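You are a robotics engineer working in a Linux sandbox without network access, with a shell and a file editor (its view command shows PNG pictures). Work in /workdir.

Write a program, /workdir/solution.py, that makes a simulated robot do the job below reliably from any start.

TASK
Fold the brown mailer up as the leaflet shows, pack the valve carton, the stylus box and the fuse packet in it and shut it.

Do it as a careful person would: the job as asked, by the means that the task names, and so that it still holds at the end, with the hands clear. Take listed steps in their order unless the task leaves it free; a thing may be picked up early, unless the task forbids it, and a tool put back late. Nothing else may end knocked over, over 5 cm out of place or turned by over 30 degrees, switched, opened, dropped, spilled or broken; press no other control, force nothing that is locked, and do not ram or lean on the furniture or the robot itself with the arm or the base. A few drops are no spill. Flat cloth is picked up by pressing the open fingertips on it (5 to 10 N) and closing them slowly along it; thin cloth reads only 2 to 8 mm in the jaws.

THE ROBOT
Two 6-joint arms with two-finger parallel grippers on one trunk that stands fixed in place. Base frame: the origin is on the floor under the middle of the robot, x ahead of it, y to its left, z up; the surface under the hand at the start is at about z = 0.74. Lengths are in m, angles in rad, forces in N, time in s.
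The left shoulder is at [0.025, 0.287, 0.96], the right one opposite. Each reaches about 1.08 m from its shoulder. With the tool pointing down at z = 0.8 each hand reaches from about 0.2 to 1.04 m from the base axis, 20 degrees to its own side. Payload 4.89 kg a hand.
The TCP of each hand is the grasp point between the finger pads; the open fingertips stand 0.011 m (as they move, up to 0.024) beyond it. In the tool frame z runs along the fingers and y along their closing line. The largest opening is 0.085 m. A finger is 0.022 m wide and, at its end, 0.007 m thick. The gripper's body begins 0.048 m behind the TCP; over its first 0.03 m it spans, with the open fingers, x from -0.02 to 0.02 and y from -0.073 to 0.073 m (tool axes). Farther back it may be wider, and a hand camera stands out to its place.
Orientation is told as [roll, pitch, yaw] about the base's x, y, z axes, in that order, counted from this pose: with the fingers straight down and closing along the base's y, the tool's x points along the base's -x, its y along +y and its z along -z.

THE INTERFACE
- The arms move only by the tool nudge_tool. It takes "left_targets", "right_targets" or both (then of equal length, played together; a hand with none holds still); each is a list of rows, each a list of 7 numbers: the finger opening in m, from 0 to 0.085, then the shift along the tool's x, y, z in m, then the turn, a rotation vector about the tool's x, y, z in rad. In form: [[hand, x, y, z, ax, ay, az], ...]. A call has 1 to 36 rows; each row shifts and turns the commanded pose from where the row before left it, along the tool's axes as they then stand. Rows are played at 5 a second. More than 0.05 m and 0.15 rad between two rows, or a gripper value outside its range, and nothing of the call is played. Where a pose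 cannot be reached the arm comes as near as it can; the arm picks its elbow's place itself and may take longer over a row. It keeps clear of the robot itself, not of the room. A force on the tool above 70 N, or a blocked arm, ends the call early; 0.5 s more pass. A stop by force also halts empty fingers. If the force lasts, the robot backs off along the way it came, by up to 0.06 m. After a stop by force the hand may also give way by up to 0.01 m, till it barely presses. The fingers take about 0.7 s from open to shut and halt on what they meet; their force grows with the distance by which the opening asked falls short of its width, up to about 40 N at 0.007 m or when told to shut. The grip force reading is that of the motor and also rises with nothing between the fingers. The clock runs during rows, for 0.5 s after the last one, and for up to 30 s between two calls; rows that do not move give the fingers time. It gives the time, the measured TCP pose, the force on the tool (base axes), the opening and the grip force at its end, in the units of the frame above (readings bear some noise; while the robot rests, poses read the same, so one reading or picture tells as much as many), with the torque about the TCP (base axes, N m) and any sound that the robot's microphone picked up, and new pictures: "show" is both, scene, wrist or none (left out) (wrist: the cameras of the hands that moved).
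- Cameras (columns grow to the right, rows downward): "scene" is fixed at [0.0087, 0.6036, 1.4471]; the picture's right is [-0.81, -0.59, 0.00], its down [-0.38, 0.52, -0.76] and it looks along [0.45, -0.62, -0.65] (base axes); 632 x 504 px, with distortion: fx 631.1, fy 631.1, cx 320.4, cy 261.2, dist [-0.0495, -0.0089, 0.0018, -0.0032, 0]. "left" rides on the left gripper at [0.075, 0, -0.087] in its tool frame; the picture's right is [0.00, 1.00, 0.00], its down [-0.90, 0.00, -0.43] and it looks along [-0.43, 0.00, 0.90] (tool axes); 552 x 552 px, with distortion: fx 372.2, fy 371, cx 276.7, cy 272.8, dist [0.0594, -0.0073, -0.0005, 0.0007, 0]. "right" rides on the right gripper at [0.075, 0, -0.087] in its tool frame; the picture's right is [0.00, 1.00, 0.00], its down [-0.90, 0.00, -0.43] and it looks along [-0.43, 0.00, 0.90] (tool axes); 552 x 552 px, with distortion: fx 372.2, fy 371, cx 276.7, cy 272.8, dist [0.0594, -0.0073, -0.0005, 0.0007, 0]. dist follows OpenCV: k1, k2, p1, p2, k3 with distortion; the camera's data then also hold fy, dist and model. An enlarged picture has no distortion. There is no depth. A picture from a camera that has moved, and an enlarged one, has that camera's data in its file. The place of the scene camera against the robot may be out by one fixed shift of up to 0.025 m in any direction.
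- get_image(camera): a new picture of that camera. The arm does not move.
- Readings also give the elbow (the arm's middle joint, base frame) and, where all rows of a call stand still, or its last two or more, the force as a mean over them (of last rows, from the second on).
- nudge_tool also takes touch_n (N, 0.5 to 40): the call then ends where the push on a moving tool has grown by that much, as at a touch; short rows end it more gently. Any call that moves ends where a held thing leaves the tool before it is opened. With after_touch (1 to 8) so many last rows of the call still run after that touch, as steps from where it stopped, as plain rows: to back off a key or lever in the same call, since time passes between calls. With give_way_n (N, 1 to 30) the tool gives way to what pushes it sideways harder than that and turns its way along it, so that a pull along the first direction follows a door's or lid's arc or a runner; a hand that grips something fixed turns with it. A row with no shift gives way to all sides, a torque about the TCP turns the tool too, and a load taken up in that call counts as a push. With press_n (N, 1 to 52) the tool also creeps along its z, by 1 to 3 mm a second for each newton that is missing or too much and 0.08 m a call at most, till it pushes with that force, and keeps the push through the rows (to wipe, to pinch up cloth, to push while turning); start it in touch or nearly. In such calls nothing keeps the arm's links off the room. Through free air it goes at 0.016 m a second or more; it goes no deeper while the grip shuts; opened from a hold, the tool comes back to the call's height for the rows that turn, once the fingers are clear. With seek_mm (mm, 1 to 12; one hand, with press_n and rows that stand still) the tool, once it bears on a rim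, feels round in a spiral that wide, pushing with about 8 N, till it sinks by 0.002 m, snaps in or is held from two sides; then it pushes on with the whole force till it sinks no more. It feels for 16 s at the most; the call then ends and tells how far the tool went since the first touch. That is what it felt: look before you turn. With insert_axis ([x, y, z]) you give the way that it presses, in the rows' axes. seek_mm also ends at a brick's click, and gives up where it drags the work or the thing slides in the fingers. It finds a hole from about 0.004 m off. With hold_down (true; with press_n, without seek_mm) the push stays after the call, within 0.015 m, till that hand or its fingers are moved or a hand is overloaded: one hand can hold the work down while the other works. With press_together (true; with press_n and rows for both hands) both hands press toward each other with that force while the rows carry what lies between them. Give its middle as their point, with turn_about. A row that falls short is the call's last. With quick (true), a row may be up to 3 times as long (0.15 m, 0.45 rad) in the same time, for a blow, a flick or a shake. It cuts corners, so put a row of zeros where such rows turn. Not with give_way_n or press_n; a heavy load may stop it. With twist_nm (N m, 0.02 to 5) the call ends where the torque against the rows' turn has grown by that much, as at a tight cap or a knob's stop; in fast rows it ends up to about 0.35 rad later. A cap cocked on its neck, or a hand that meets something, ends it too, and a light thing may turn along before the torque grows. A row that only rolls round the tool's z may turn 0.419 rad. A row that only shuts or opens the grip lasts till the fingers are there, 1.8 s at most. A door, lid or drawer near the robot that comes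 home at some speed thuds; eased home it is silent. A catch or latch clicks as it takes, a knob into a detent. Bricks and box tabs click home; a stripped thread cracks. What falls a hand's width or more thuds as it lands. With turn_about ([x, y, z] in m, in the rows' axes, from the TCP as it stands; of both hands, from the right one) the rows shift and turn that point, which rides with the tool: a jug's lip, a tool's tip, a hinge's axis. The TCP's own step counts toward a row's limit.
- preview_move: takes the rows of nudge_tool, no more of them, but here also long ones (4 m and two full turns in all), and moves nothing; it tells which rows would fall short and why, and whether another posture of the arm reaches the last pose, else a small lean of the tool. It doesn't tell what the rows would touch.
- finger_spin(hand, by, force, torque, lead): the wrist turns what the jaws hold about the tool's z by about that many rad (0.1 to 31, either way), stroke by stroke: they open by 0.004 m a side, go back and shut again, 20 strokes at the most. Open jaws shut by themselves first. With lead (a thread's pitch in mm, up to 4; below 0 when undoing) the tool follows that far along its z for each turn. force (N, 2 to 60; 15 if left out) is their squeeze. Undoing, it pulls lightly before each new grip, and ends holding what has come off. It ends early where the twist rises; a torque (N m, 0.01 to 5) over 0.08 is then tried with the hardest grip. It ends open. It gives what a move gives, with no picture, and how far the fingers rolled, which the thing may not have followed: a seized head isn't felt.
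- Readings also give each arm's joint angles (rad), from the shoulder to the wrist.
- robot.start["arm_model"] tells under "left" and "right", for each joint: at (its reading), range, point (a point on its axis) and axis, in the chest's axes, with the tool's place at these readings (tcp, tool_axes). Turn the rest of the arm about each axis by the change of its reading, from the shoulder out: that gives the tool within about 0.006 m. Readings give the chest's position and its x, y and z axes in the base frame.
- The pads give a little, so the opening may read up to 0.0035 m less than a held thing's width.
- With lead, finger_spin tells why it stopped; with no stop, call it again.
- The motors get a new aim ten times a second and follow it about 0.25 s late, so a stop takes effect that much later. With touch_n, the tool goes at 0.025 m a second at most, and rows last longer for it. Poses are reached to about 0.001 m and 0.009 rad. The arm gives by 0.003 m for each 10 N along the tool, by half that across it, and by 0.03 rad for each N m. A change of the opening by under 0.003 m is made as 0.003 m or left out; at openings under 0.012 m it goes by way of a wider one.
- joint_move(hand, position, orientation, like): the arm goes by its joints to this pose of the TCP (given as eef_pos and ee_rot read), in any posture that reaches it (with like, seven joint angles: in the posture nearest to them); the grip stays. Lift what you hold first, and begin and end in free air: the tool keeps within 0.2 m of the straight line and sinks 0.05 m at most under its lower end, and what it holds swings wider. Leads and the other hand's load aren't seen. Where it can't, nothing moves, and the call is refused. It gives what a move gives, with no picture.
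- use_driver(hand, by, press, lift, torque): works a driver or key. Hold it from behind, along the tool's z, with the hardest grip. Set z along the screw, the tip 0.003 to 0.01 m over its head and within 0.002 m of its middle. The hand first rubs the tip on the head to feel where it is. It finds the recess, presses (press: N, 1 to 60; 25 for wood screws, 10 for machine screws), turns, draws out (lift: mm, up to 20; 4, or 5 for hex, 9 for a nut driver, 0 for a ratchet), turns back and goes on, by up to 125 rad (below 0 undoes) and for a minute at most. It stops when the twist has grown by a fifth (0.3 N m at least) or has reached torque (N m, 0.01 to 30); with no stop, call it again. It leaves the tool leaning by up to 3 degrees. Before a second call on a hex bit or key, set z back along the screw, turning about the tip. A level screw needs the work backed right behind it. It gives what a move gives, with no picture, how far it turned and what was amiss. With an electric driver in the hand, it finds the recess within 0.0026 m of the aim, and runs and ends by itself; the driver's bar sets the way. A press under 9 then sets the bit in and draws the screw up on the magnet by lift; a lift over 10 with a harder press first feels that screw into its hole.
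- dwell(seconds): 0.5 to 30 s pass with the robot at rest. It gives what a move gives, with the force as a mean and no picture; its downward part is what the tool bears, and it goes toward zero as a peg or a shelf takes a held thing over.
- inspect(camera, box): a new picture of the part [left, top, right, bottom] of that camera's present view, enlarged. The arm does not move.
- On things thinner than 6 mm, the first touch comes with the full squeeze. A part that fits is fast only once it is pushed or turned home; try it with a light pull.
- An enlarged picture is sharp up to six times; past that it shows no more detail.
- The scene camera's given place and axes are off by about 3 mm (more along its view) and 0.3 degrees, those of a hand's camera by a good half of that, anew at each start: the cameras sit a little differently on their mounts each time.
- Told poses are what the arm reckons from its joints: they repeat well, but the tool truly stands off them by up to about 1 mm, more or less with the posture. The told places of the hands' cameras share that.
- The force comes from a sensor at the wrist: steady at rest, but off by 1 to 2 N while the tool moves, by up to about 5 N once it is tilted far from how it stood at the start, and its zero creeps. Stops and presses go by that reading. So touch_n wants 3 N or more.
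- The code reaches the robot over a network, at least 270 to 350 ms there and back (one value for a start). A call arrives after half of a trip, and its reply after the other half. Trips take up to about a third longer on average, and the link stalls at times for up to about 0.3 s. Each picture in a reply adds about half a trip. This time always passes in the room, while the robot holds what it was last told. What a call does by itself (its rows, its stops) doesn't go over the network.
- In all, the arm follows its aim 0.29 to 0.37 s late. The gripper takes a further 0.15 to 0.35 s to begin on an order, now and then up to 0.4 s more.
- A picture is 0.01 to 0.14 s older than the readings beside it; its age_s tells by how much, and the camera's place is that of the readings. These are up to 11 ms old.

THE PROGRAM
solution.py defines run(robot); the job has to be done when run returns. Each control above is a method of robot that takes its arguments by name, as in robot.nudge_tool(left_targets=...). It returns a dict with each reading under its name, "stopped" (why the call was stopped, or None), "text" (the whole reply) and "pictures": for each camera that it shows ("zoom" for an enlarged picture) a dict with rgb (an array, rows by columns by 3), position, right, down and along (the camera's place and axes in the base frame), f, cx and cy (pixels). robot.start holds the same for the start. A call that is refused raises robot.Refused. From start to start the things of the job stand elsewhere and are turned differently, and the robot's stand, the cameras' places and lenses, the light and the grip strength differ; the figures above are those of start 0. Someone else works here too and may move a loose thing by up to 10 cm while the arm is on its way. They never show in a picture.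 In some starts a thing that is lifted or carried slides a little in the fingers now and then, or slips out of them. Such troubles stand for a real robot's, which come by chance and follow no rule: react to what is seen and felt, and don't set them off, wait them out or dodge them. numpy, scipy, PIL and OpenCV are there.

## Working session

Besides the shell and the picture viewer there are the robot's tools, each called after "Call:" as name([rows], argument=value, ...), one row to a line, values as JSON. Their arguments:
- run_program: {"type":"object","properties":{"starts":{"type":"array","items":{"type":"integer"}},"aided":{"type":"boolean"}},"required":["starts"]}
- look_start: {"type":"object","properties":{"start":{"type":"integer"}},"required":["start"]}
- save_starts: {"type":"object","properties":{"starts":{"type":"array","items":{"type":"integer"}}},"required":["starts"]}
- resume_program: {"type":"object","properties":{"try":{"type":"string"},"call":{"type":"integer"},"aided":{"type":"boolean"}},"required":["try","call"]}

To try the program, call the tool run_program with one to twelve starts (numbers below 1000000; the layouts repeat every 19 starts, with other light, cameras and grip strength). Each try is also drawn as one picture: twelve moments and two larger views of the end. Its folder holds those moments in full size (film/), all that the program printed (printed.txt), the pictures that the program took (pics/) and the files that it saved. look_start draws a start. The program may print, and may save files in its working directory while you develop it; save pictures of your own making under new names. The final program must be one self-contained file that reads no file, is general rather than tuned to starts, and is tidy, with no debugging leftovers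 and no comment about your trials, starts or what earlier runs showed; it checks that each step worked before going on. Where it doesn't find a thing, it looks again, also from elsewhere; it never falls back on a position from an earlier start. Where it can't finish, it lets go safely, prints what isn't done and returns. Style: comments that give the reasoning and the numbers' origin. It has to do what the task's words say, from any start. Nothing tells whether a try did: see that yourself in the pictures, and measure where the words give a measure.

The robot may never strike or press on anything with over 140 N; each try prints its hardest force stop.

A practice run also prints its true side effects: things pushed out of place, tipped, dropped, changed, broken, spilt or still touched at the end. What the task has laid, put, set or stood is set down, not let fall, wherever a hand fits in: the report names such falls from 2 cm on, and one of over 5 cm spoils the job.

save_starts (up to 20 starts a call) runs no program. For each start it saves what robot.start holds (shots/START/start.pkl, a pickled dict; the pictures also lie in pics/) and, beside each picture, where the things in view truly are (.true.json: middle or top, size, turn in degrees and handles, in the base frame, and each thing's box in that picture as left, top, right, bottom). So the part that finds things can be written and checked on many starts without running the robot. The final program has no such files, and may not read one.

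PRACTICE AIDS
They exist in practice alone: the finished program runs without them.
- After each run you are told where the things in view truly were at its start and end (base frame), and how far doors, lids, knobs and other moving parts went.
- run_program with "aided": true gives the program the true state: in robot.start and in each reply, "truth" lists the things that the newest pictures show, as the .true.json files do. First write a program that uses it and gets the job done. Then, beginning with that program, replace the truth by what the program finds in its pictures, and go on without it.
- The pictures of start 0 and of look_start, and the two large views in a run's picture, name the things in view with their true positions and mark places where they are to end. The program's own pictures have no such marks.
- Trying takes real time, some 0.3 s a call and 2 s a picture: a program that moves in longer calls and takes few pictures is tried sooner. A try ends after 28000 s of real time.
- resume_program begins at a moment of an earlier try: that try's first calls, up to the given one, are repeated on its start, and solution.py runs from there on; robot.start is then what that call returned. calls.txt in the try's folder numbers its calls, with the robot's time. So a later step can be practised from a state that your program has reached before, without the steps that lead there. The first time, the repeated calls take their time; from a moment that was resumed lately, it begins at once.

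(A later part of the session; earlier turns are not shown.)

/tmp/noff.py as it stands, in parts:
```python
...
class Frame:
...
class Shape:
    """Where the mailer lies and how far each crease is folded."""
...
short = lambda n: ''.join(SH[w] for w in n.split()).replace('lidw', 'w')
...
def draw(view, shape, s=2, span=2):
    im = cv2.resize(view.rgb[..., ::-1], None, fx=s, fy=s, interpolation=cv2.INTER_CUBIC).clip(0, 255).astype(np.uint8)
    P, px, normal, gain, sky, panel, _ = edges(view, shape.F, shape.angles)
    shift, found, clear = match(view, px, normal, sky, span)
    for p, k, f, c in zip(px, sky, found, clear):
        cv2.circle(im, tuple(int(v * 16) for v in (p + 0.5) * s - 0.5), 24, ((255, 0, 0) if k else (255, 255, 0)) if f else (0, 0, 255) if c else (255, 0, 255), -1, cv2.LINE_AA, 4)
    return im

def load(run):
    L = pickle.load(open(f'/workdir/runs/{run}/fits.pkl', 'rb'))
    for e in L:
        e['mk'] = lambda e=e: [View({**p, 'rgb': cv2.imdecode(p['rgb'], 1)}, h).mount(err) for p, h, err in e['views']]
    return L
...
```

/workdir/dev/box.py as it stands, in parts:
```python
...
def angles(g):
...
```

```bash
cd /workdir/dev; cat n_job.py; cat nmk.py
```

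```text
BASE = Frame(0, 0, -90)
SIDE = {1: 'right', -1: 'left'}
HUB = (0, 40)
TRIES = 3


def sweep(name, low, high, step=12, **others):
    return [{name: a, **others} for a in range(low, high + 1, step)]


def side_wall(k):
    return [f'{SIDE[k]} {part}' for part in ('outer wall', 'wall top', 'inner wall')]


class Job:
    def __init__(self, robot):
        self.g = Rig(robot)
        self.error = {h: np.zeros(6) for h in HANDS}
        self.shape, self.slack, self.items, self.holder, self.edge = None, {}, {}, None, 0

    # ---- looking

    def snap(self, poses):
        g, paths = self.g, {}
        for h, pose in poses.items():
            a = g.raised(g.cmd[h], min(130, pose.tips[2] - TABLE))
            paths[h] = g.path(h, [a, pose.moved(w=a.w)] + [pose] * (2 + 3 * (a.w < 80)))
        g.play(paths, roughly=True, show='wrist')
        for h in poses:
            g.trail[h] = [g.cmd[h]]
        return [View(g.last['pictures'][h], h).mount(self.error[h]) for h in poses]

    def rest(self, h):
        g = self.g
        a = g.raised(g.cmd[h], 130)
        g.go(h, a, BASE.side(1 if h == 'right' else -1).tool([300, 440, 300], w=a.w), roughly=True)

    def fit(self, views, guesses):
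        starts = [Shape(self.shape.F, {**self.shape.angles, **guess}) for guess in guesses or [{}]]
        best = max((refine(views, s, self.slack) for s in starts), key=lambda s: s.score)
        if not best.sound:
            F = max((refine(views, search(views, s, 130, 30 if len(views) < 3 else 180), self.slack) for s in starts[::3]), key=lambda s: s.score).F
            best = max([best] + [refine(views, Shape(F, s.angles), self.slack) for s in starts], key=lambda s: s.score)
        for name in sorted(self.slack, key=self.slack.get, reverse=True):
            if not best.sound:
                others = [Shape(best.F, {**best.angles, name: best[name] + d}) for d in (-30, -15, 15, 30)]
                best = max([best] + [refine(views, s, self.slack) for s in others], key=lambda s: s.score)
        return best

    def look(self, k, guesses=()):
        S, self.views = Frame(*self.shape.F.o[:2], -90, k), []
        self.slack = dict.fromkeys(self.slack, 2.5)
        for name in {name for guess in guesses for name in guess}:
            carried = CARRIES[list(PANELS).index(name)]
            self.slack.update({n: 12 for n, c in zip(PANELS, carried) if c})
        for point, lean, away in (((30, 10, 50), (22, 0), 320), ((40, 30, 50), (38, 8), 360), ((90, 0, 50), (12, 0), 420)):
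            self.views.append(self.snap({S.near: S.gaze(point, -90, lean, away)})[0].without(self.g.pose(S.far)))
            shape = self.fit(self.views, guesses)
            if shape.sound:
                self.shape = shape
                return shape.F.side(k)
        raise Failed('the mailer cannot be made out')

    def survey(self, names):
        """High views of the whole table, and more of them while something is missing."""
        self.g.play({h: self.g.path(h, [self.g.raised(self.g.cmd[h], 380)]) for h in HANDS}, roughly=True)
        views = []
        for batch in (((200, 700), (230, 400)), ((380, 560), (150, 540)), ((330, 800), (400, 420), (150, 340))):
            for x, y in batch:
                views += self.snap({SIDE[k]: BASE.side(k).gaze([x, y, 0], away=380) for k in SIDE})
            if not self.shape:
                blank = refine(views, search(views, Shape(Frame(480, 0, 0), {}), 240, 180), {})
                self.shape = blank if blank.sound else None
            if self.shape:
                found = {name: spot_item(views, name, self.shape) for name in names}
                if all(found.values()):
                    self.items.update(found)
                    return views
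        raise Failed('not found: ' + (', '.join(n for n in names if not found[n]) if self.shape else 'the mailer'))

    def calibrate(self):
        for k, h in SIDE.items():
            self.rest(SIDE[-k])
            S, views = Frame(*self.shape.F.pt([*HUB, 0])[:2], -90, k), []
            for point, cam, lean, away in (((0, 0, 0), 180, (0, 0), 300), ((110, 0, 0), 180, (0, 0), 110), ((110, -40, 0), -90, (0, 0), 110),
                                           ((110, 0, 0), 0, (0, 0), 110), ((0, 0, 0), 0, (10, 0), 300), ((30, -30, 50), -90, (22, 0), 320)):
                views += self.snap({h: S.gaze(point, cam, lean, away)})
            shape = refine(views, self.fit(views, ()), {}, error=np.array([2, 2, 2, 0.2, 0.2, 0.2]))
            if shape.sound:
                self.shape, self.error[h] = shape, shape.error

    # ---- the items

    def pick(self, name, lean):
        g = self.g
        for _ in range(2 * TRIES):
            item = self.items[name]
            k = 1 if item.at[1] < self.shape.F.o[1] else -1
            h = SIDE[k]
            self.rest(SIDE[-k])
            g.go(h, g.raised(g.cmd[h], 260))
            for away in (170, 330):
                item = spot_item(self.snap({h: Frame(*item.at, -90).gaze([0, 10, 0], away=away)}), name, self.shape)
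                if item:
                    break
                item = self.items[name]
            else:
                self.survey([name])
                continue
            at = lambda z, w: item.frame().tool([0, 0, z], -90, (0, lean), w)
            self.items[name] = item
            width = item.size[1]
            g.go(h, at(110, 85), *[at(item.size[2] + 30, 85)] * 3, show='wrist')
            again = spot_item([View(g.last['pictures'][h], h).mount(self.error[h])], name, self.shape)
            if not again or np.linalg.norm(again.at - item.at) > 12 or abs(wrap(again.yaw - item.yaw, 180)) > 15:
                self.items[name] = again or item
                continue
            self.items[name] = item = again
            g.go(h, *[at(item.size[2] + 12, width + 26)] * 2)
            if g.touch(h, at(5, width + 26), 8) < 3:
                g.go(h, *[at(5, width - 8)] * 6)
                if abs(g.width(h) - width + 1.5) < 4:
                    return h, item
            g.go(h, *[g.cmd[h].moved(w=width + 26)] * 4)
        raise Failed(f'the {name} cannot be picked up')

    def carry(self, h, width, *poses):
        self.g.go(h, *poses, step=30, carrying=True)
        if abs(self.g.width(h) - width + 1.5) > 5:
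            raise Stuck('the grip is lost')

    def release(self, h, width):
        g = self.g
        a = g.pose(h).moved(w=width)
        g.go(h, *[a] * 5)
        g.go(h, a.moved(EZ * 30), step=10)

    def park(self, name, free, hub):
        g = self.g
        for _ in range(TRIES):
            h, item = self.pick(name, 0)
            ok = (free > 65) & (GRID[..., 1] * (1 if h == 'left' else -1) > 385) & (np.abs(GRID[..., 0] - 560) < 170)
            for other in self.items.values():
                ok &= (other is item) | (np.linalg.norm(GRID[..., :2] - other.at, axis=-1) > 115)
            width = item.size[1]
            goal = Item(*min(GRID[ok][:, :2], key=lambda p: np.linalg.norm(p - item.at), default=item.at), 0, item.size)
            at = lambda thing, z: thing.frame().tool([0, 0, 5 + z], w=width - 8)
            try:
                self.carry(h, width, at(item, 30), at(goal, 30), at(goal, 14))
                g.touch(h, at(goal, -1.5), 8, carrying=True)
            except Stuck:
                self.items[name] = Item(*g.pose(h).tips[:2], 0, item.size)
                self.release(h, width + 20)
                continue
            self.release(h, width + 20)
            self.items[name] = goal
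            return
        raise Failed(f'the {name} cannot be put aside')

    def pack(self, name, x, push):
        g = self.g
        for attempt in range(TRIES + 1):
            F = self.shape.F
            h, item = self.pick(name, -9)
            width, out = item.size[1], 150 if h == 'right' else -150
            at = lambda F, x, y, z: F.tool([x, y, 5 + z], -90, (0, -9), width - 8)
            try:
                self.carry(h, width, at(item.frame(), 0, 0, 30), at(F, 1.5 * out, 4, 30), at(F, out, -4, 30))
                self.carry(h, width, at(F, out, -4, 72), at(F, x, 4, 72), at(F, x, 4, 72))
                left = g.touch(h, at(F, x, 4, T - 1.5), 8, carrying=True)
                if left > (8 if attempt < TRIES else 28):
                    self.carry(h, width, at(F, x, 4, 72), at(F, 1.7 * out, -4, 72), at(F, 1.7 * out, -4, 25))
                    g.touch(h, at(F, 1.7 * out, -4, -1.5), 8, carrying=True)
            except Stuck:
                pass
            self.items[name] = Item(*g.pose(h).tips[:2], 0, item.size)
            self.release(h, width + 6)
            if self.stow(name, h, push):
                return
            self.make_room(name, h)
        raise Failed(f'the {name} is not packed')

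    def stow(self, name, h, push):
        """Whether the item lies in the mailer. It is pushed toward its side wall to leave room for the fingers."""
        for attempt in range(TRIES):
            F = self.look(1 if h == 'right' else -1).side(1)
            span = spot_near(self.snap({h: F.gaze((0, 0, 15), -90, (0, 13), 300)})[0], name, F, (79, 50))
            if span is None or not push or max(push * span[:, 0]) > 58 or attempt == TRIES - 1:
                return span is not None
            try:
                push_item(self.g, h, F, span, push)
            except Stuck:
                self.g.let_go(h)

    def make_room(self, name, h):
        """An item that has fallen beside the mailer leaves the fingers no room: the mailer is moved off it."""
        F = self.shape.F
        span = spot_near(self.views[-1], name, F, (190, 130))
        if span is not None:
            x, y = span.mean(0)
            self.items[name] = Item(*F.pt([x, y, 0])[:2], 0, SIZES[name])
            shift = np.sign(x) * min(abs(x) - 180, -20)
            shove(self.g, h, F, shift)
            self.shape.F = Frame(*F.pt([shift, 0, 0])[:2], F.yaw)
            self.look(1 if h == 'right' else -1)

    # ---- folding

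    def slide(self, hub):
        """Slides the mailer till its hub is there and its lid points away from the robot."""
        for _ in range(2 * TRIES):
            F = self.shape.F
            here, turn = F.pt([*HUB, 0])[:2], wrap(-90 - F.yaw)
            if abs(turn) < 4 and np.linalg.norm(here - hub) < 12:
                return
            strokes = []
            for left in ((-1, 1), (1, -1), (1, 1), (-1, -1)):
                askew = wrap(F.yaw + np.degrees(np.arctan2(67 * left[1], 141 * left[0])) - 90)
                on_table = all(F.pt([k * 148 * left[0], k * 74 * left[1], 0])[0] > self.edge + 10 for k in SIDE)
                if abs(askew) < (75 if on_table else 34):
                    part = np.clip(turn, -66 - askew, 66 - askew) if abs(turn) > 30 else turn
                    strokes.append((part, {'left': left, 'right': (-left[0], -left[1])}))
            turn, corners = max(strokes, key=lambda s: abs(s[0]) - 0.1 * s[0] * np.prod(s[1]['left']))
            if self.shape['back wall'] > 20:
                corners = {'left': (-1, -1), 'right': (1, -1)}
            corner = (hub[0], here[1]) if hub[0] < here[0] else (here[0], hub[1])
            way = np.array([(*here, F.yaw), (*corner, F.yaw), (*hub, F.yaw), (*hub, F.yaw + turn)])
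            way = np.vstack([np.linspace(a, b, 2 + int(np.linalg.norm((b - a) * [1, 1, 2.6]) / 10)) for a, b in zip(way, way[1:])])
            frames = [Frame(*(p[:2] - rot(EZ, p[2])[:2, :2] @ HUB), p[2]) for p in way]
            try:
                drag(self.g, frames, corners)
                self.shape.F = frames[-1]
            except Stuck:
                for h in HANDS:
                    self.g.let_go(h)
            self.rest('left')
            self.look(1)
        raise Failed('the mailer cannot be slid into place')

    def free_holder(self):
        if self.holder:
            self.g.let_go(self.holder)
            self.g.go(self.holder, self.g.raised(self.g.cmd[self.holder], 130))
            self.holder = None

    def hold(self, k, place):
        """The far hand holds the mailer down, and the near one has seen that it is still where it was."""
        g, S, clear = self.g, self.shape.F.side(k), 25 if place == 'rim' else 68
        if self.holder == S.far and g.force(S.far)[2] > 20 and np.linalg.norm(g.pose(S.far).p - holding(S, place, 0).p) < 12:
            return
        self.free_holder()
        for _ in range(TRIES):
            if S.inv(g.cmd[S.far].p)[0] > -100:
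                self.rest(S.far)
            S = self.look(k)
            self.holder = S.far
            try:
                g.over(S.far, holding(S, place, clear + 10), 110)
                S = self.look(k)
                land(g, S.far, lambda z: holding(S, place, z), 0, clear)
                g.press(S.far, 36, hold_down=True)
                if np.linalg.norm(self.look(k).o - S.o) < 6:
                    return
            except Stuck:
                pass
            self.free_holder()
        raise Failed('the mailer cannot be held down')

    def step(self, k, place, what, move, guesses, done):
        """Repeats the move, with a look after each go, till the mailer's shape shows that it worked."""
        for attempt in range(TRIES):
            self.hold(k, place)
            S = self.shape.F.side(k)
            try:
                move(S, attempt)
            except Stuck:
                self.g.back_out(S.near)
            self.look(k, guesses)
            if done(self.shape):
                return
        raise Failed(what)

    def raise_back(self):
        g, wall = self.g, 'back wall'
        self.step(1, 'flat floor', 'the lid is not lifted', lambda S, n: lift_lid(g, S, self.shape),
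                  sweep(wall, 0, 48, 8), lambda s: s[wall] > 22)
        self.step(1, 'side panel', 'the back wall is not raised', lambda S, n: swing_lid(g, S, self.shape),
                  sweep(wall, 30, 94, 8), lambda s: s[wall] > 60)
        self.step(1, 'side panel', 'the back wall does not stay up', lambda S, n: bend_back(g, S, self.shape, 157 + 2 * n, 60),
                  sweep(wall, 66, 98, 8), lambda s: s[wall] > 84)

    def raise_front(self):
        g, wall = self.g, 'front wall'
        self.step(1, 'front of floor', 'the front wall is not lifted', lambda S, n: prise_front(g, S, self.shape),
                  sweep(wall, 0, 48), lambda s: s[wall] > 19)
        self.step(1, 'side panel', 'the front wall does not stay up', lambda S, n: bend_front(g, S, self.shape, 152 + 2 * n, 60, -45),
                  sweep(wall, 24, 108), lambda s: s[wall] > 83)

    def ears(self):
        for k in SIDE:
            for end in ('back', 'front'):
                ear = f'{SIDE[k]} {end} ear'
                self.step(k, 'floor', f'the {ear} is not folded in', lambda S, n: fold_ear(self.g, S, end, self.shape, 2 + 10 * n),
                          sweep(ear, -15, 120, 15), lambda s: s[ear] > 72)

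    def sides(self):
        g = self.g
        self.step(-1, 'floor', 'the back wall does not stay up', lambda S, n: bend_back(g, S, self.shape, 96 + 3 * n, 10 * n),
                  sweep('back wall', 74, 90, 8), lambda s: s['back wall'] > 82)
        self.step(-1, 'floor', 'the front wall does not stay up', lambda S, n: bend_front(g, S, self.shape, 96 + 3 * n, 10 * n, 53),
                  sweep('front wall', 74, 90, 8), lambda s: s['front wall'] > 82)
        for k in (-1, 1):
            self.fold_side(k)
        self.free_holder()

    def fold_side(self, k):
        g, (outer, top, inner), heights = self.g, side_wall(k), [np.inf]
        self.step(k, 'floor', f'the {SIDE[k]} side is not lifted', lambda S, n: lift_side(g, S, self.shape),
                  sweep(outer, 0, 48), lambda s: s[outer] > 30)

        def roll(S, n):
            roll_side(g, S, self.shape)
            heights.append(seat(g, S))
        self.step(k, 'floor', f'the {SIDE[k]} side is not rolled in', roll,
                  [dict(zip(side_wall(k), a)) for a in ((90, 90, 90), (40, 0, 0), (45, 50, 50), (45, 20, 70), (60, 60, 70))],
                  lambda s: s[outer] > 65 and 57 < heights[-1] < 64)
        locked = dict.fromkeys(side_wall(k) + [f'{SIDE[k]} back ear', f'{SIDE[k]} front ear'], 90)
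        self.shape.angles.update(locked)
        self.slack = {name: slack for name, slack in self.slack.items() if name not in locked}

    def shut(self):
        g = self.g
        self.step(1, 'rim', 'the tuck flap is not folded', lambda S, n: fold_flap(g, S, self.shape),
                  sweep('tuck flap', 0, 84), lambda s: s['tuck flap'] > 42)
        for k in SIDE:
            wing = SIDE[k] + ' lid wing'
            self.step(k, 'rim', f'the {wing} is not folded', lambda S, n: fold_wing(g, S, 4 * n),
                      sweep(wing, -15, 120, 15), lambda s: s[wing] > 86)

        def close(S, n):
            if self.shape['lid'] < 62:
                return tuck_flap(g, S, self.shape)
            g.go(S.near, S.tool([22, -45, 170], 0, w=50))
            press_lid(g, S, min(self.shape['lid'], 80) - 4, 40)
        self.step(-1, 'rim', 'the lid is not shut', close,
                  [{'lid': a, 'tuck flap': b} for a, b in ((0, 55), (20, 60), (35, 62), (50, 62), (66, 100), (78, 96), (91, 90))],
                  lambda s: s['lid'] + s['back wall'] > 175)

    def prepare(self):
        views = self.survey(SIZES)
        free, leaflet = map_room(views, self.shape, self.items.values())
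        self.edge = GRID[np.argmax((free[:, np.abs(GRID[0, :, 1]) < 200] > 0).mean(1) > 0.5), 0, 0]
        least = max(370, self.edge + 185)
        room = [x for x in np.arange(least, max(540, least + 15) + 1, 5) if np.all(np.hypot(leaflet[:, 0] - x, leaflet[:, 1]) > 250)]
        hub = np.array([max(room, default=least), 0])
        self.calibrate()
        beyond = max(hub[0], self.shape.F.pt([*HUB, 0])[0]) + 285
        for name, item in sorted(self.items.items(), key=lambda i: -abs(i[1].at[1])):
            if abs(item.at[1]) < 375 and item.at[0] < beyond:
                self.park(name, free, hub)
        self.rest('left')
        self.look(1)
        self.slide(hub)

    def move_out(self):
        self.free_holder()
        if self.shape.F.o[0] < 450:
            self.slide(np.array([505, 0]))

    def fill(self):
        for name, x, push in (('valve carton', -27, -1), ('stylus box', 22, 1), ('fuse packet', -6, 0)):
            self.pack(name, x, push)

    def clear(self):
        self.free_holder()
        for h in HANDS:
            self.rest(h)


STAGES = ('prepare', 'raise_back', 'move_out', 'raise_front', 'ears', 'sides', 'fill', 'shut')


def run(robot):
    job = Job(robot)
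    try:
        for stage in STAGES:
            getattr(job, stage)()
    except (Failed, Stuck) as why:
        print('Not done:', why)
    job.clear()
"""nmk.py [clean] [until=STAGE] [from=runs/NNN/state_X.pkl]"""
import sys,base64,pickle,py_compile
a=dict(x.split('=') if '=' in x else (x,1) for x in sys.argv[1:])
src=''.join(open(f'/workdir/dev/n_{n}.py').read() for n in 'geo see things rig moves job'.split())
if 'clean' not in a:
    st=open(a['from'],'rb').read() if 'from' in a else None
    n=pickle.loads(st)['n'] if st else 0
    if st: print('resume at call',n)
    src+=open('/workdir/dev/n_dbg.py').read()+f"\nSTATE={st and base64.b64encode(st)!r}\nN0={n}\nUNTIL={a.get('until')!r}\nSTEPWISE={a.get('step','none').split(',')!r}\n"+open('/workdir/dev/n_hook.py').read()
if 'test' in a: src+=open(a['test']).read()
open('/workdir/solution.py','w').write(src); py_compile.compile('/workdir/solution.py',doraise=True)
```

```bash
cd /workdir/dev; cat n_dbg.py n_hook.py; cat sum.py; cat noff.sh; cat ed.py; ls /workdir/runs | tail -20
```

```text
import pickle
PIV = {'front wall': (0, -51.5), 'back wall': (0, 51.5), 'lid': (0, 109.7), 'tuck flap': (0, 209.2)}
for side, k in (('left', -1), ('right', 1)):
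    PIV.update({side + ' front ear': (85 * k, -81.3), side + ' back ear': (85 * k, 81.3), side + ' outer wall': (88.2 * k, 0), side + ' wall top': (146.4 * k, 0),
                side + ' inner wall': (153.2 * k, 0), side + ' lid wing': (77 * k, 157.8)})
SH = {'left': 'L', 'right': 'R', 'front': 'f', 'back': 'b', 'outer': 'out', 'inner': 'in', 'wall': '', 'top': 'top', 'ear': 'e', 'lid': 'lid', 'wing': 'w', 'tuck': 'tuck', 'flap': ''}
short = lambda n: ''.join(SH[w] for w in n.split()).replace('lidw', 'w')

def true_shape(truth, seen):
    ang = {n[13:]: t['now'] for n, t in truth.items() if 'now' in t}
    m = seen.get('brown mailer') or truth['brown mailer']
    A, B = [np.zeros(2)], [np.array(m['centre'][:2]) * 1000]
    for n, t in seen.items():
        if 'now' in t:
            par = PANELS[n[13:]][0]; chain = True
            while par != 'floor':
                chain &= 'brown mailer ' + par in seen or abs(ang.get(par, 0)) < 0.3
                par = PANELS[par][0]
            if chain:
                A.append(on(ang, n[13:], *PIV[n[13:]])[:2]); B.append(np.array(t['pivot'][:2]) * 1000)
    A, B = np.array(A), np.array(B)
    a, b = A - A.mean(0), B - B.mean(0)
    yaw = np.degrees(np.arctan2((a[:, 0] * b[:, 1] - a[:, 1] * b[:, 0]).sum(), (a * b).sum())) if len(A) > 3 else m['yaw']
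    o = B.mean(0) - rot(EZ, yaw)[:2, :2] @ A.mean(0)
    return Shape(Frame(*o, yaw), ang)

def off(shape, true):
    d = true.F.inv(shape.F.o)
    return f'{d[0]:+.1f},{d[1]:+.1f},{wrap(shape.F.yaw - true.F.yaw):+.1f}'

def draw(view, shape, s=2, span=2):
    im = cv2.resize(view.rgb[..., ::-1], None, fx=s, fy=s, interpolation=cv2.INTER_CUBIC).clip(0, 255).astype(np.uint8)
    P, px, normal, gain, sky, panel, _ = edges(view, shape.F, shape.angles)
    shift, found, clear = match(view, px, normal, sky, span)
    for p, k, f, c in zip(px, sky, found, clear):
        cv2.circle(im, tuple(int(v * 16) for v in (p + 0.5) * s - 0.5), 24, ((255, 0, 0) if k else (255, 255, 0)) if f else (0, 0, 255) if c else (255, 0, 255), -1, cv2.LINE_AA, 4)
    return im

def load(run):
    L = pickle.load(open(f'/workdir/runs/{run}/fits.pkl', 'rb'))
    for e in L:
        e['mk'] = lambda e=e: [View({**p, 'rgb': cv2.imdecode(p['rgb'], 1)}, h).mount(err) for p, h, err in e['views']]
    return L

import base64, traceback
class Spy:
    def __init__(self, robot):
        self.r, self.start, self.Refused = robot, robot.start, robot.Refused
        self.truth, self.seen, self.n, self.t = {}, {}, N0, 0
        self.note(robot.start)
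    def note(self, r):
        if r.get('truth'):
            self.seen = {t['name']: t for t in r['truth']}; self.truth.update(self.seen)
        self.t = r.get('time_s', self.t)
        return r
    def dwell(self, **k):
        self.n += 1
        return self.note(self.r.dwell(**k))
    def nudge_tool(self, **k):
        self.n += 1
        r = self.note(self.r.nudge_tool(**k))
        hs = [h for h in HANDS if h + '_targets' in k]
        if r['stopped'] and 'touch_n' not in k and 'left the tool' not in r['stopped']: say('STOP', r['stopped'][:110]); open(f'stop_{self.n}.txt', 'w').write(r['text'])
        if r['stopped'] and 'left the tool' in r['stopped']: say('  (left tool)', hs)
        if 'out of reach' in r['text']: say('REACH', hs, np.round(r[hs[0] + '_eef_pos'], 2), re.findall(r'\(row.*', r['text'])[0][:90] if '(row' in r['text'] else '')
        for l in r['text'].split('\n'):
            if 'sound' in l.lower() or 'click' in l or 'thud' in l: say('  SOUND', l[:70])
        if self.truth and JOB and JOB[0].shape:
            F = JOB[0].shape.F; a = {short(n[13:]): t['now'] for n, t in self.seen.items() if 'now' in t}
            with open('trace.txt', 'a') as f:
                f.write(f"[{self.n}] {CUR[0]} {hs[0][0]} {np.round(F.inv(np.array(r[hs[0] + '_eef_pos']) * 1000), 1).tolist()} F{np.round(np.array(r[hs[0] + '_ft_force']) @ F.M).astype(int)} w{r[hs[0] + '_width'] * 1000:.0f} "
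                        + ' '.join(f'{k}={v:.0f}' for k, v in sorted(a.items()) if abs(v) > 1.5) + ' |' + off(JOB[0].shape, true_shape(self.truth, self.seen)) + '\n')
        return r
SPY, JOB, CUR, LOG = [], [], [''], []
def say(*a):
    with open('log.txt', 'a') as f: print(f'[{SPY[0].n}]', *a, file=f)
def named(f):
    def w(*a, **k):
        if f.__name__ not in ('land', 'preload') or CUR[0] == '-': CUR[0] = f.__name__
        try:
            r = f(*a, **k)
        except Stuck as e:
            say('STUCK', f.__name__, str(e)[:50]); raise
        if f.__name__ in ('seat', 'preload'): say(' ', f.__name__, round(r, 1), np.round(a[0].force(a[1]) @ JOB[0].shape.F.M) if f.__name__ == 'preload' else '')
        return r
    return w
for _n in 'land preload drag lift_lid swing_lid bend_back prise_front bend_front fold_ear lift_side roll_side seat fold_flap fold_wing tuck_flap press_lid push_item shove'.split():
    globals()[_n] = named(globals()[_n])
_fit = Job.fit
def fit(self, views, guesses):
    prior = (self.shape.F, dict(self.shape.angles))
    s = _fit(self, views, guesses); sp = SPY[0]
    tr = true_shape(sp.truth, sp.seen) if sp.truth else None
    LOG.append(dict(n=sp.n, cur=CUR[0], prior=((*prior[0].o[:2], prior[0].yaw), prior[1]), guesses=list(guesses), slack=dict(self.slack), views=[(v.pic, v.hand, self.error[v.hand]) for v in views],
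                    true=tr and ((*tr.F.o[:2], tr.F.yaw), tr.angles), fresh=[n[13:] for n in sp.seen], fit=((*s.F.o[:2], s.F.yaw), s.angles)))
    key = {n for g in guesses for n in g}; txt = ''
    for n in CREASES:
        t = tr[n] if tr and 'brown mailer ' + n in sp.seen else None
        if n in key or (t is not None and abs(t - s[n]) > 4) or (n in ('back wall', 'front wall') and abs(s[n] - prior[1][n]) > 2.5):
            txt += f' {short(n)}={s[n]:.0f}' + (f'({t:.0f})' if t is not None else '')
    mv = prior[0].inv(s.F.o)
    say(f"{CUR[0]:11s} {views[0].hand[0]} {'err ' + off(s, tr) if tr else ''} {s.found.sum():.0f}/{s.missed.sum():.0f}{'' if s.sound else ' UNSOUND'}{txt}"
        + (f' moved {mv[0]:.0f},{mv[1]:.0f},{wrap(s.F.yaw - prior[0].yaw):.0f}' if np.hypot(*mv[:2]) > 3.5 or abs(wrap(s.F.yaw - prior[0].yaw)) > 1.2 else ''))
    CUR[0] = '-'
    return s
Job.fit = fit
_vi = View.__init__
def vi(self, pic, hand):
    _vi(self, pic, hand); self.pic = {**pic, 'rgb': cv2.imencode('.png', pic['rgb'])[1]}
View.__init__ = vi
_spot = spot_item
def spot_item(views, name, shape):
    it = _spot(views, name, shape); t = SPY[0].seen.get(name)
    if not it or it.error > 1.5 or it.size != SIZES[name] or (t and np.linalg.norm(it.at - np.array(t['centre'][:2]) * 1000) > 4):
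        say('  spot', name[:5], it and (np.round(it.at), round(it.yaw), it.size, round(it.error, 1)), t and (t['centre'], t['yaw'], t['tilt']))
    return it
_packed = spot_near
def spot_near(view, name, F, bounds):
    q = _packed(view, name, F, bounds); t = SPY[0].seen.get(name)
    say('  packed', name[:5], None if q is None else np.round(q.T.ravel()), t and (np.round(F.inv(np.array(t['centre']) * 1000)), round(wrap(t['yaw'] - F.yaw - 90, 180)), t['tilt']))
    return q
_carry = Job.carry
def carry(self, *a):
    try: _carry(self, *a)
    except Stuck as e: say('CARRY', e); raise
Job.carry = carry

_play = Rig.play
def play(self, paths, *a, **k):
    if CUR[0] in STEPWISE and len(paths) == 1 and not k.get('touch_n') and not k.get('press_n') and k.get('show', 'none') == 'none':
        (h, p), = paths.items()
        for q in p: _play(self, {h: [q]}, *a, **k)
        return False
    return _play(self, paths, *a, **k)
Rig.play = play

def run(robot):
    SPY.append(Spy(robot)); job = Job(SPY[0]); JOB.append(job)
    stages = STAGES
    if STATE:
        st = pickle.loads(base64.b64decode(STATE))
        job.shape = Shape(Frame(*st['F']), st['angles']); job.slack, job.error, job.holder = st['slack'], st['error'], st['holder']
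        job.edge = st.get('edge', 0)
        job.items = {n: Item(*v) for n, v in st['items'].items()}
        job.g.cmd = {h: Pose(*v) for h, v in st['cmd'].items()}; SPY[0].truth.update(st['truth'])
        stages = STAGES[STAGES.index(st['stage']):]
    try:
        for stage in stages:
            if job.shape:
                pickle.dump(dict(stage=stage, n=SPY[0].n, F=(*job.shape.F.o[:2], job.shape.F.yaw), angles=job.shape.angles, slack=job.slack, error=job.error, holder=job.holder, edge=job.edge,
                                 items={n: (*i.at, i.yaw, i.size) for n, i in job.items.items()}, cmd={h: (p.p, p.R, p.w) for h, p in job.g.cmd.items()}, truth=SPY[0].truth), open(f'state_{stage}.pkl', 'wb'))
            say('==', stage, f't={SPY[0].t:.0f} edge={job.edge:.0f}', job.shape and np.round([*job.shape.F.o[:2], job.shape.F.yaw]))
            getattr(job, stage)()
            if stage == UNTIL: break
        print('done', SPY[0].n); say('DONE')
    except (Failed, Stuck) as why:
        print('Not done:', SPY[0].n, why); say('FAILED', why)
    except Exception:
        print(traceback.format_exc()[-700:])
    pickle.dump(LOG, open('fits.pkl', 'wb'))
    job.clear()
"""sum.py runs/NNN_*: anomalies and key results of debug runs."""
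import sys,re,numpy as np
for d in sys.argv[1:]:
    print('##',d); res=[]; err={'l':[],'r':[]}; worst=0
    for l in open(d+'/log.txt'):
        l=l.rstrip(); n=l.split(']')[0][1:]
        m=re.match(r'\[\d+\] (\S*) +([lr]) (?:err (\S+) )?(\d+)/(\d+)(.*)',l)
        if m:
            cur,h,e,f,ms,rest=m.groups(); worst=max(worst,int(ms)/max(int(f),1))
            if e:
                e=np.array(e.split(','),float); err[h].append(e)
                if np.abs(e[:2]).max()>3.3 or abs(e[2])>1.2: print('  ',l[:130])
            if 'UNSOUND' in rest: print('  ',l[:130])
            key={'lift_lid':'b','swing_lid':'b','bend_back':'b','prise_front':'f','bend_front':'f','fold_ear':'[LR][bf]e','lift_side':'[LR]out','seat':'[LR]out','fold_flap':'tuck','fold_wing':'[LR]w','press_lid':'lid','tuck_flap':'lid','roll_side':'[LR]out'}.get(cur)
            mv=re.search(r'moved (\S+)',rest)
            if key:
                c=[x for x in rest.split() if re.match(key+'=',x) and (cur not in('fold_ear','fold_wing','seat','lift_side') or x[0]==h.upper())]
                res.append(cur[:4]+':'+'/'.join(c)+(f' mv{mv[1]}' if mv else ''))
            elif cur=='drag': res.append('drag'+(f' mv{mv[1]}' if mv else ''))
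            elif mv and max(abs(float(v)) for v in mv[1].split(','))>5: res.append(f'[{n}]MOVED{mv[1]}')
        elif '==' in l: res.append('|'+n+(' '+' '.join(l.split('[')[-1].replace('.','').replace(']','').split()) if 'raise' in l or 'fill' in l else ''))
        elif 'preload' in l and 'STUCK' not in l or ' seat ' in l: res.append(l.split()[1][:2]+l.split()[2])
        elif 'click' in l: res.append('click')
        elif 'packed' in l: res.append(re.sub(r'array|[\[\]\(\)]|\.|packed',' ',l.split(']',1)[1]).replace(' ,',',').replace('  ',' ').replace('  ',' ').replace(', ',',').replace('  ',' '))
        elif 'left tool' in l: pass
        else: print('  ',l[:150])
    print(' '.join(res))
    print('  err',{h:(np.round(np.median(v,0),1).tolist()) for h,v in err.items() if v},'miss',round(worst,2))
#!/bin/bash
cd /workdir; cat dev/n_geo.py dev/n_see.py dev/n_things.py dev/n_rig.py dev/n_moves.py dev/n_job.py dev/n_dbg.py dev/collmm.py - > /tmp/noff.py; python /tmp/noff.py
def sub(f,a,b,end=None):
    f='/workdir/dev/n_'+f+'.py'; s=open(f).read()
    if end:
        i=s.index(a); j=s.index(end,i+1); s=s[:i]+b+s[j:]
    else:
        assert a in s,a; s=s.replace(a,b)
    open(f,'w').write(s)
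051_start21
052_start19
052_start20
052_start4
052_start7
053_start4
054_start20
055_start20
056_start23
056_start41
056_start43
056_start44
056_start46
056_start47
057_start23
057_start41
057_start47
057_start49
057_start51
057_start53
```

```bash
cd /workdir; python dev/sum.py runs/057_* runs/056_* 2>&1 | cut -c1-900
```

```text
## runs/057_start23
   [10]             r err +0.1,+1.6,-0.2 1044/431 UNSOUND
   [343] DONE
|0 drag mv4,3,-1 |59 368 -4 -91 lift:b=27(26) mv-1,1,2 swin:b=67(67) bend:b=89(88) |94 drag |103 464 -2 -90 pr6.1 pris:f=23(23) bend:f=89(88) mv-0,5,1 |136 fold:Rbe=95(92) fold:Rfe=94(89) fold:Lbe=84(83) fold:Lfe=98(93) |175 bend:b=88(89) bend:f=90(88) lift:Lout=34(37) click se61.1 seat:Lout=86(90) lift:Rout=33 click se62.0 seat:Rout=77(90) |249 473 -4 -88  valve -39 -15 23 42 -26,6,15 ,1,0   valve -68 -43 -27 42 -55,6,15 ,1,0   stylu 5 39 -22 27 23,-1,12 ,0,0   stylu 31 65 -22 27 50,-1,12 ,-1,0   fuse -26 10 -16 28 -7,2,11 ,0,0  |305 fold:tuck=58(54) fold:Rw=93(93) fold:Lw=95(92) pres:lid=121(91)
  err {'l': [-0.2, -1.3, -0.3], 'r': [0.2, 2.4, 0.1]} miss 0.41
## runs/057_start41
   [10]             r err +2.0,-0.3,+0.5 832/612 UNSOUND
   [353] DONE
|0 drag mv3,0,2 |59 455 -3 -88 lift:b=23(25) swin:b=67(68) bend:b=89(88) |94 |96 454 -2 -88 pr7.2 pris:f=22(22) bend:f=88(87) mv-1,5,1 |129 fold:Rbe=92(92) fold:Rfe=92(88) fold:Lbe=95(92) fold:Lfe=96(92) |169 bend:b=89(89) bend:f=91(88) lift:Lout=34(37) click se60.6 seat:Lout=90(90) lift:Rout=34 click se61.0 seat:Rout=78(90) |242 465 -2 -86  valve -38 -12 -15 39 -25,3,15 ,1,0   valve -65 -39 -31 40 -52,4,15 ,1,0   stylu 6 39 -18 31 20,6,12 ,-1,0   stylu 34 69 -18 31 51,6,12 ,-2,0   fuse None 255,-6,8 ,0,0   fuse None 255,-6,8 ,0,0   fuse -23 15 -17 28 -6,5,11 ,1,0  |314 fold:tuck=57(54) fold:Rw=93(91) fold:Lw=96(92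) pres:lid=120(91)
  err {'l': [-0.1, -0.3, 0.0], 'r': [2.9, -0.6, 0.4]} miss 0.74
## runs/057_start47
   [108] STOP stopped in row 6 (left hand): the force on the tool passed its limit at 70 N (the readings are from after the
   [108] STUCK preload stopped in row 6 (left hand): the force on the too
   [108] STUCK prise_front stopped in row 6 (left hand): the force on the too
   [263] seat        r err +3.5,-0.3,+0.3 145/31 f=84(89) Rbe=99(89) Rout=90(90) Rtop=59 Rin=70(90)
   [360] DONE
|0 drag mv1,1,-2 |59 606 -1 -92 lift:b=28(27) swin:b=68(67) bend:b=89(88) |95 |97 605 -1 -92 pris:f=3(0) mv0,5,0 pr6.8 pris:f=23(22) bend:f=88(87) mv-0,4,1 |146 fold:Rbe=34(91) fold:Rbe=100(97) fold:Rfe=91(88) fold:Lbe=98(94) fold:Lfe=96(93) |191 bend:b=89(89) bend:f=83(88) lift:Lout=34(36) click se61.0 seat:Lout=78(90) lift:Rout=32 click se60.6 seat:Rout=90(90) |265 620 -2 -91  valve -36 -11 2 44 -24,8,15 ,0,0   valve -79 -42 -27 44 -54,7,15 ,1,0   stylu 4 38 -21 29 19,2,12 ,0,0   stylu 35 68 -19 29 50,2,12 ,-1,0   fuse -23 14 -17 27 -6,3,11 ,0,0  |321 fold:tuck=57(54) fold:Rw=94(92) fold:Lw=95(92) pres:lid=125(91)
  err {'l': [-0.6, -0.5, -0.1], 'r': [2.9, 1.0, 0.0]} miss 0.33
## runs/057_start49
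   [17] -           l err +1.1,+0.2,-0.1 966/464 UNSOUND
   [278] CARRY stopped in row 10 (right hand): the held thing left the tool; the commanded pose is now the measured one
   [356] DONE
|0 drag mv-3,1,-7 drag mv1,1,-1 |66 556 -1 -91 lift:b=26(26) swin:b=67(67) bend:b=89(88) |101 |103 556 -1 -91 pr6.9 pris:f=24(23) bend:f=88(88) mv-1,7,2 |136 fold:Rfe=-6(-11)/Rbe=94(92) fold:Rfe=90(87) fold:Lbe=94(91) fold:Lfe=98(95) |176 bend:b=88(89) bend:f=91(88) lift:Lout=34(36) click se60.8 seat:Lout=76(90) lift:Rout=35 click se61.1 seat:Rout=82(90) |249 570 -2 -89  valve -38 -13 -28 44 -25,8,15 ,0,0   valve -66 -40 -28 44 -53,9,15 ,0,0   stylu None 296,59,9 ,-1,0   stylu None 296,59,9 ,-1,0   stylu 5 39 -19 29 21,1,12 ,0,0   stylu 33 67 -20 29 49,2,12 ,-1,0   fuse -21 13 -13 27 -5,2,11 ,0,0  |317 fold:tuck=62(55) fold:Rw=93(92) fold:Lw=96(92) pres:lid=120(91)
  err {'l': [-0.1, -1.7, -0.1], 'r': [1.8, 1.7, 0.2]} miss 0.48
## runs/057_start51
   [57] STOP stopped in row 11 (right hand): the force on the tool passed its limit at 70 N (the readings are from after th
   [57] STUCK drag stopped in row 11 (right hand): the force on the t
   [365] DONE
|0 drag mv-21,5,-0 drag mv10,-7,-4 drag mv4,3,-1 |75 503 -4 -91 lift:b=27(26) mv-1,1,1 swin:b=67(67) bend:b=88(87) |111 |113 503 -2 -91 pr6.0 pris:f=24(23) bend:f=89(88) mv-0,5,1 |146 fold:Rfe=-5(-12)/Rbe=93(90) fold:Rfe=49(88) fold:Rfe=97(94) fold:Lbe=96(93) fold:Lfe=97(94) |191 bend:b=88(88) bend:f=90(89) lift:Lout=36(38) click se60.6 seat:Lout=83(90) lift:Rout=35 click se60.7 seat:Rout=91(90) |264 512 -3 -89  valve -40 -14 -27 45 -28,9,15 ,0,0   valve -65 -39 -25 44 -53,8,15 ,1,0   stylu 6 41 -21 29 24,-0,12 ,0,0   stylu 31 66 -20 29 49,1,12 ,-1,0   fuse -27 12 -17 28 -7,1,11 ,0,0  |320 fold:tuck=57(55) fold:Rw=95(92) fold:Lw=98(92)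 pres:lid=70(91) pres:lid=120(92)
  err {'l': [0.8, 0.1, 0.1], 'r': [1.2, 2.4, 0.1]} miss 0.35
## runs/057_start53
   [17] -           l err -2.1,-0.4,-0.1 1009/470 UNSOUND
   [57] STOP stopped in row 11 (left hand): the force on the tool passed its limit at 70 N (the readings are from after the
   [57] STUCK drag stopped in row 11 (left hand): the force on the to
   [364] DONE
|0 drag mv18,13,0 drag mv6,-9,-4 drag mv9,-4,-1 |75 386 -9 -91 lift:b=26(26) swin:b=68(68) bend:b=90(90) |110 drag mv3,-4,-0 |119 461 -3 -90 pr7.0 pris:f=23(22) bend:f=89(88) mv-1,5,1 |152 fold:Rbe=93(90) fold:Rfe=96(91) fold:Lbe=97(93) fold:Lfe=94(90) |190 bend:b=91(90) bend:f=84(88) lift:Lout=34(36) click se61.2 seat:Lout=76(90) lift:Rout=35 click se61.8 seat:Rout=78(90) |263 470 -2 -89  valve -39 -15 6 40 -25,2,15 ,0,0   valve -66 -41 -31 38 -52,2,15 ,2,0   stylu 5 39 -17 32 22,8,12 ,0,0   stylu 33 68 -17 32 52,7,12 ,-1,0   fuse -23 14 -14 30 -4,8,11 ,0,0  |319 fold:tuck=56(53) fold:Rw=91(91) fold:Lw=96(92) pres:lid=71(91) mv-1,-0,1 pres:lid=101(92)
  err {'l': [-1.1, 0.4, -0.0], 'r': [1.3, -1.0, 0.1]} miss 0.47
## runs/056_start23
   [10]             r err +0.1,+1.5,-0.1 1028/446 UNSOUND
   [137] FAILED the front wall is not lifted
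|0 drag mv3,6,0 |59 356 -3 -90 lift:b=28(26) swin:b=67(67) bend:b=89(88) |94 drag |103 464 -1 -90 pr6.9 pris:f=-21(22) pr8.9 pris:f=-27(28) pr10.3 pris:f=-30(30)
  err {'l': [-0.8, -1.4, -0.1], 'r': [0.3, 2.3, 0.1]} miss 0.43
## runs/056_start41
   [10]             r err +1.9,-0.4,+0.5 825/620 UNSOUND
   [32]   spot fuse  None ([0.475, -0.388, 0.748], -64.0, 0)
   [86] FAILED the lid is not lifted
|0 drag mv4,-0,2 |63 455 -4 -88 lift:b=1(7) lift:b=3(9) lift:b=0(8)
  err {'l': [0.5, 0.6, 0.0], 'r': [3.0, -0.3, 0.4]} miss 0.75
## runs/056_start43
   [3]   spot stylu (array([ 360., -332.]), 79, (52, 36, 18), np.float64(0.5)) ([0.361, -0.328, 0.749], 78.0, 0)
   [3]   spot fuse  (array([ 450., -294.]), -84, (46, 38, 17), np.float64(0.5)) ([0.45, -0.29, 0.748], -85.0, 0)
   [348] DONE
|0 drag mv3,-3,2 |59 357 -3 -88 lift:b=10(11) lift:b=23(24) swin:b=67(67) bend:b=89(89) |98 drag mv2,-4,1 |107 461 -2 -89 pr8.0 pris:f=22(21) bend:f=88(87) mv-0,5,1 |140 fold:Rbe=94(91) fold:Rfe=94(89) fold:Lbe=97(93) fold:Lfe=97(93) |180 bend:b=90(90) bend:f=90(87) lift:Lout=33(36) click se60.8 seat:Lout=83(90) lift:Rout=34 click se60.6 seat:Rout=90(90) |253 469 -2 -88  valve -38 -14 5 39 -25,2,15 ,0,0   valve -67 -42 -31 37 -54,2,15 ,1,0   stylu 4 39 -18 32 22,7,12 ,0,0   stylu 32 67 -18 33 50,8,12 ,-1,0   fuse -24 14 -19 28 -5,5,11 ,0,0  |309 fold:tuck=56(54) fold:Rw=93(92) fold:Lw=96(92) pres:lid=121(91)
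  err {'l': [-0.7, 0.2, 0.0], 'r': [1.4, -1.8, 0.1]} miss 0.32
## runs/056_start44
   [10]             r err -0.1,+2.2,+0.1 816/619 UNSOUND
   [258] seat        r err +3.5,+0.5,+0.5 155/37 f=82(89) Rout=77(90) Rtop=80 Rin=83(87)
   [355] DONE
|0 drag mv6,-1,2 |59 409 -6 -88 lift:b=9(9) lift:b=18(18) lift:b=23(23) swin:b=68(68) bend:b=89(88) |103 drag mv5,-2,0 |112 463 -5 -90 pr7.1 pris:f=24(22) bend:f=89(88) mv-0,5,1 |145 fold:Rfe=-4(-12)/Rbe=92(91) fold:Rfe=91(89) fold:Lbe=98(94) fold:Lfe=96(92) |184 bend:b=88(89) bend:f=84(88) lift:Lout=35(36) click se61.1 seat:Lout=76(90) lift:Rout=34 click se60.9 seat:Rout=77(90) |260 472 -7 -88  valve -35 -12 10 40 -22,3,15 ,1,0   valve -66 -41 -28 40 -53,4,15 ,1,0   stylu 6 39 -20 29 20,4,12 ,-1,0   stylu 35 70 -20 30 53,4,12 ,0,0   fuse -23 14 -19 27 -5,3,11 ,0,0  |316 fold:tuck=57(54) fold:Rw=93(92) fold:Lw=99(93) pres:lid=122(91)
  err {'l': [-0.6, -1.1, -0.3], 'r': [2.3, 0.2, 0.1]} miss 0.76
## runs/056_start46
   [101] STOP stopped in row 17 (right hand): the force on the tool passed its limit at 70 N (the readings are from after th
   [101] STUCK drag stopped in row 17 (right hand): the force on the t
   [349] DONE
|0 drag mv-3,2,-1 |59 362 3 -91 lift:b=23(24) mv-1,1,1 swin:b=68(68) bend:b=89(89) |94 drag mv-2,100,-0 |105 461 4 -91 pr6.3 pris:f=23(23) bend:f=90(88) mv-0,4,1 |138 fold:Rbe=95(94) fold:Rfe=93(88) fold:Lbe=97(94) fold:Lfe=96(93) |178 bend:b=90(89) bend:f=90(88) lift:Lout=34(36) click se60.7 seat:Lout=90(90) lift:Rout=34(37) click se60.2 seat:Rout=90(90) |254 471 3 -90  valve -42 -18 -28 42 -30,7,15 ,0,0   valve -66 -41 -28 42 -53,7,15 ,1,0   stylu 4 38 -21 29 25,2,12 ,0,0   stylu 29 64 -21 29 50,2,12 ,-1,0   fuse -28 9 -13 31 -6,6,11 ,0,0  |310 fold:tuck=57(55) fold:Rw=94(93) fold:Lw=96(92) pres:lid=122(91)
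  err {'l': [0.3, -0.7, -0.1], 'r': [-1.6, 1.6, 0.2]} miss 0.3
## runs/056_start47
   [62] -           r err +2.8,+0.9,-0.0 167/83 UNSOUND
   [63] -           r err +2.6,+0.7,-0.0 349/169 UNSOUND
   [64] -           r err +2.7,+0.7,-0.0 525/260 UNSOUND
   [64] FAILED the mailer cannot be made out
|0 drag mv-1,1,-2 |59 501 1 -92
  err {'l': [-0.5, -0.1, 0.0], 'r': [2.8, 0.7, 0.0]} miss 0.5
```

```bash
cd /workdir; cat > /tmp/t1.py <<'E'
ims=[]
for run in ('057_start23','057_start51'):
    L=load(run)
    e=[x for x in L if x['cur']=='press_lid'][0]
    v=e['mk']()[0]
    fit=Shape(Frame(*e['fit'][0]),e['fit'][1]); tr=Shape(Frame(*e['fit'][0]),e['true'][1])
    print(run,{short(k):round(a) for k,a in fit.angles.items()}); print({short(k):round(a) for k,a in tr.angles.items()}); print({short(k):a for k,a in e['slack'].items()})
    ims.append(np.hstack([draw(v,fit)[200:900,150:950],draw(v,tr)[200:900,150:950]]))
cv2.imwrite('/tmp/a.png',np.vstack(ims))
E
dev/noff.sh < /tmp/t1.py
```

```text
057_start23 {'f': 90, 'b': 89, 'lid': 121, 'tuck': 90, 'Lfe': 90, 'Lbe': 90, 'Lout': 90, 'Ltop': 90, 'Lin': 90, 'Lw': 95, 'Rfe': 90, 'Rbe': 90, 'Rout': 89, 'Rtop': 90, 'Rin': 90, 'Rw': 91}
{'f': 89, 'b': 91, 'lid': 91, 'tuck': 88, 'Lfe': 89, 'Lbe': 89, 'Lout': 90, 'Ltop': 93, 'Lin': 85, 'Lw': 92, 'Rfe': 90, 'Rbe': 90, 'Rout': 90, 'Rtop': 94, 'Rin': 85, 'Rw': 93}
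{'b': 2.5, 'lid': 12, 'tuck': 12, 'Lw': 12, 'Rw': 12, 'f': 2.5}
057_start51 {'f': 90, 'b': 89, 'lid': 70, 'tuck': 98, 'Lfe': 90, 'Lbe': 90, 'Lout': 90, 'Ltop': 90, 'Lin': 90, 'Lw': 98, 'Rfe': 90, 'Rbe': 90, 'Rout': 89, 'Rtop': 90, 'Rin': 90, 'Rw': 92}
{'f': 89, 'b': 91, 'lid': 91, 'tuck': 88, 'Lfe': 89, 'Lbe': 89, 'Lout': 90, 'Ltop': 93, 'Lin': 85, 'Lw': 92, 'Rfe': 90, 'Rbe': 90, 'Rout': 90, 'Rtop': 93, 'Rin': 86, 'Rw': 92}
{'b': 2.5, 'lid': 12, 'tuck': 12, 'Lw': 12, 'Rw': 12, 'f': 2.5}
```

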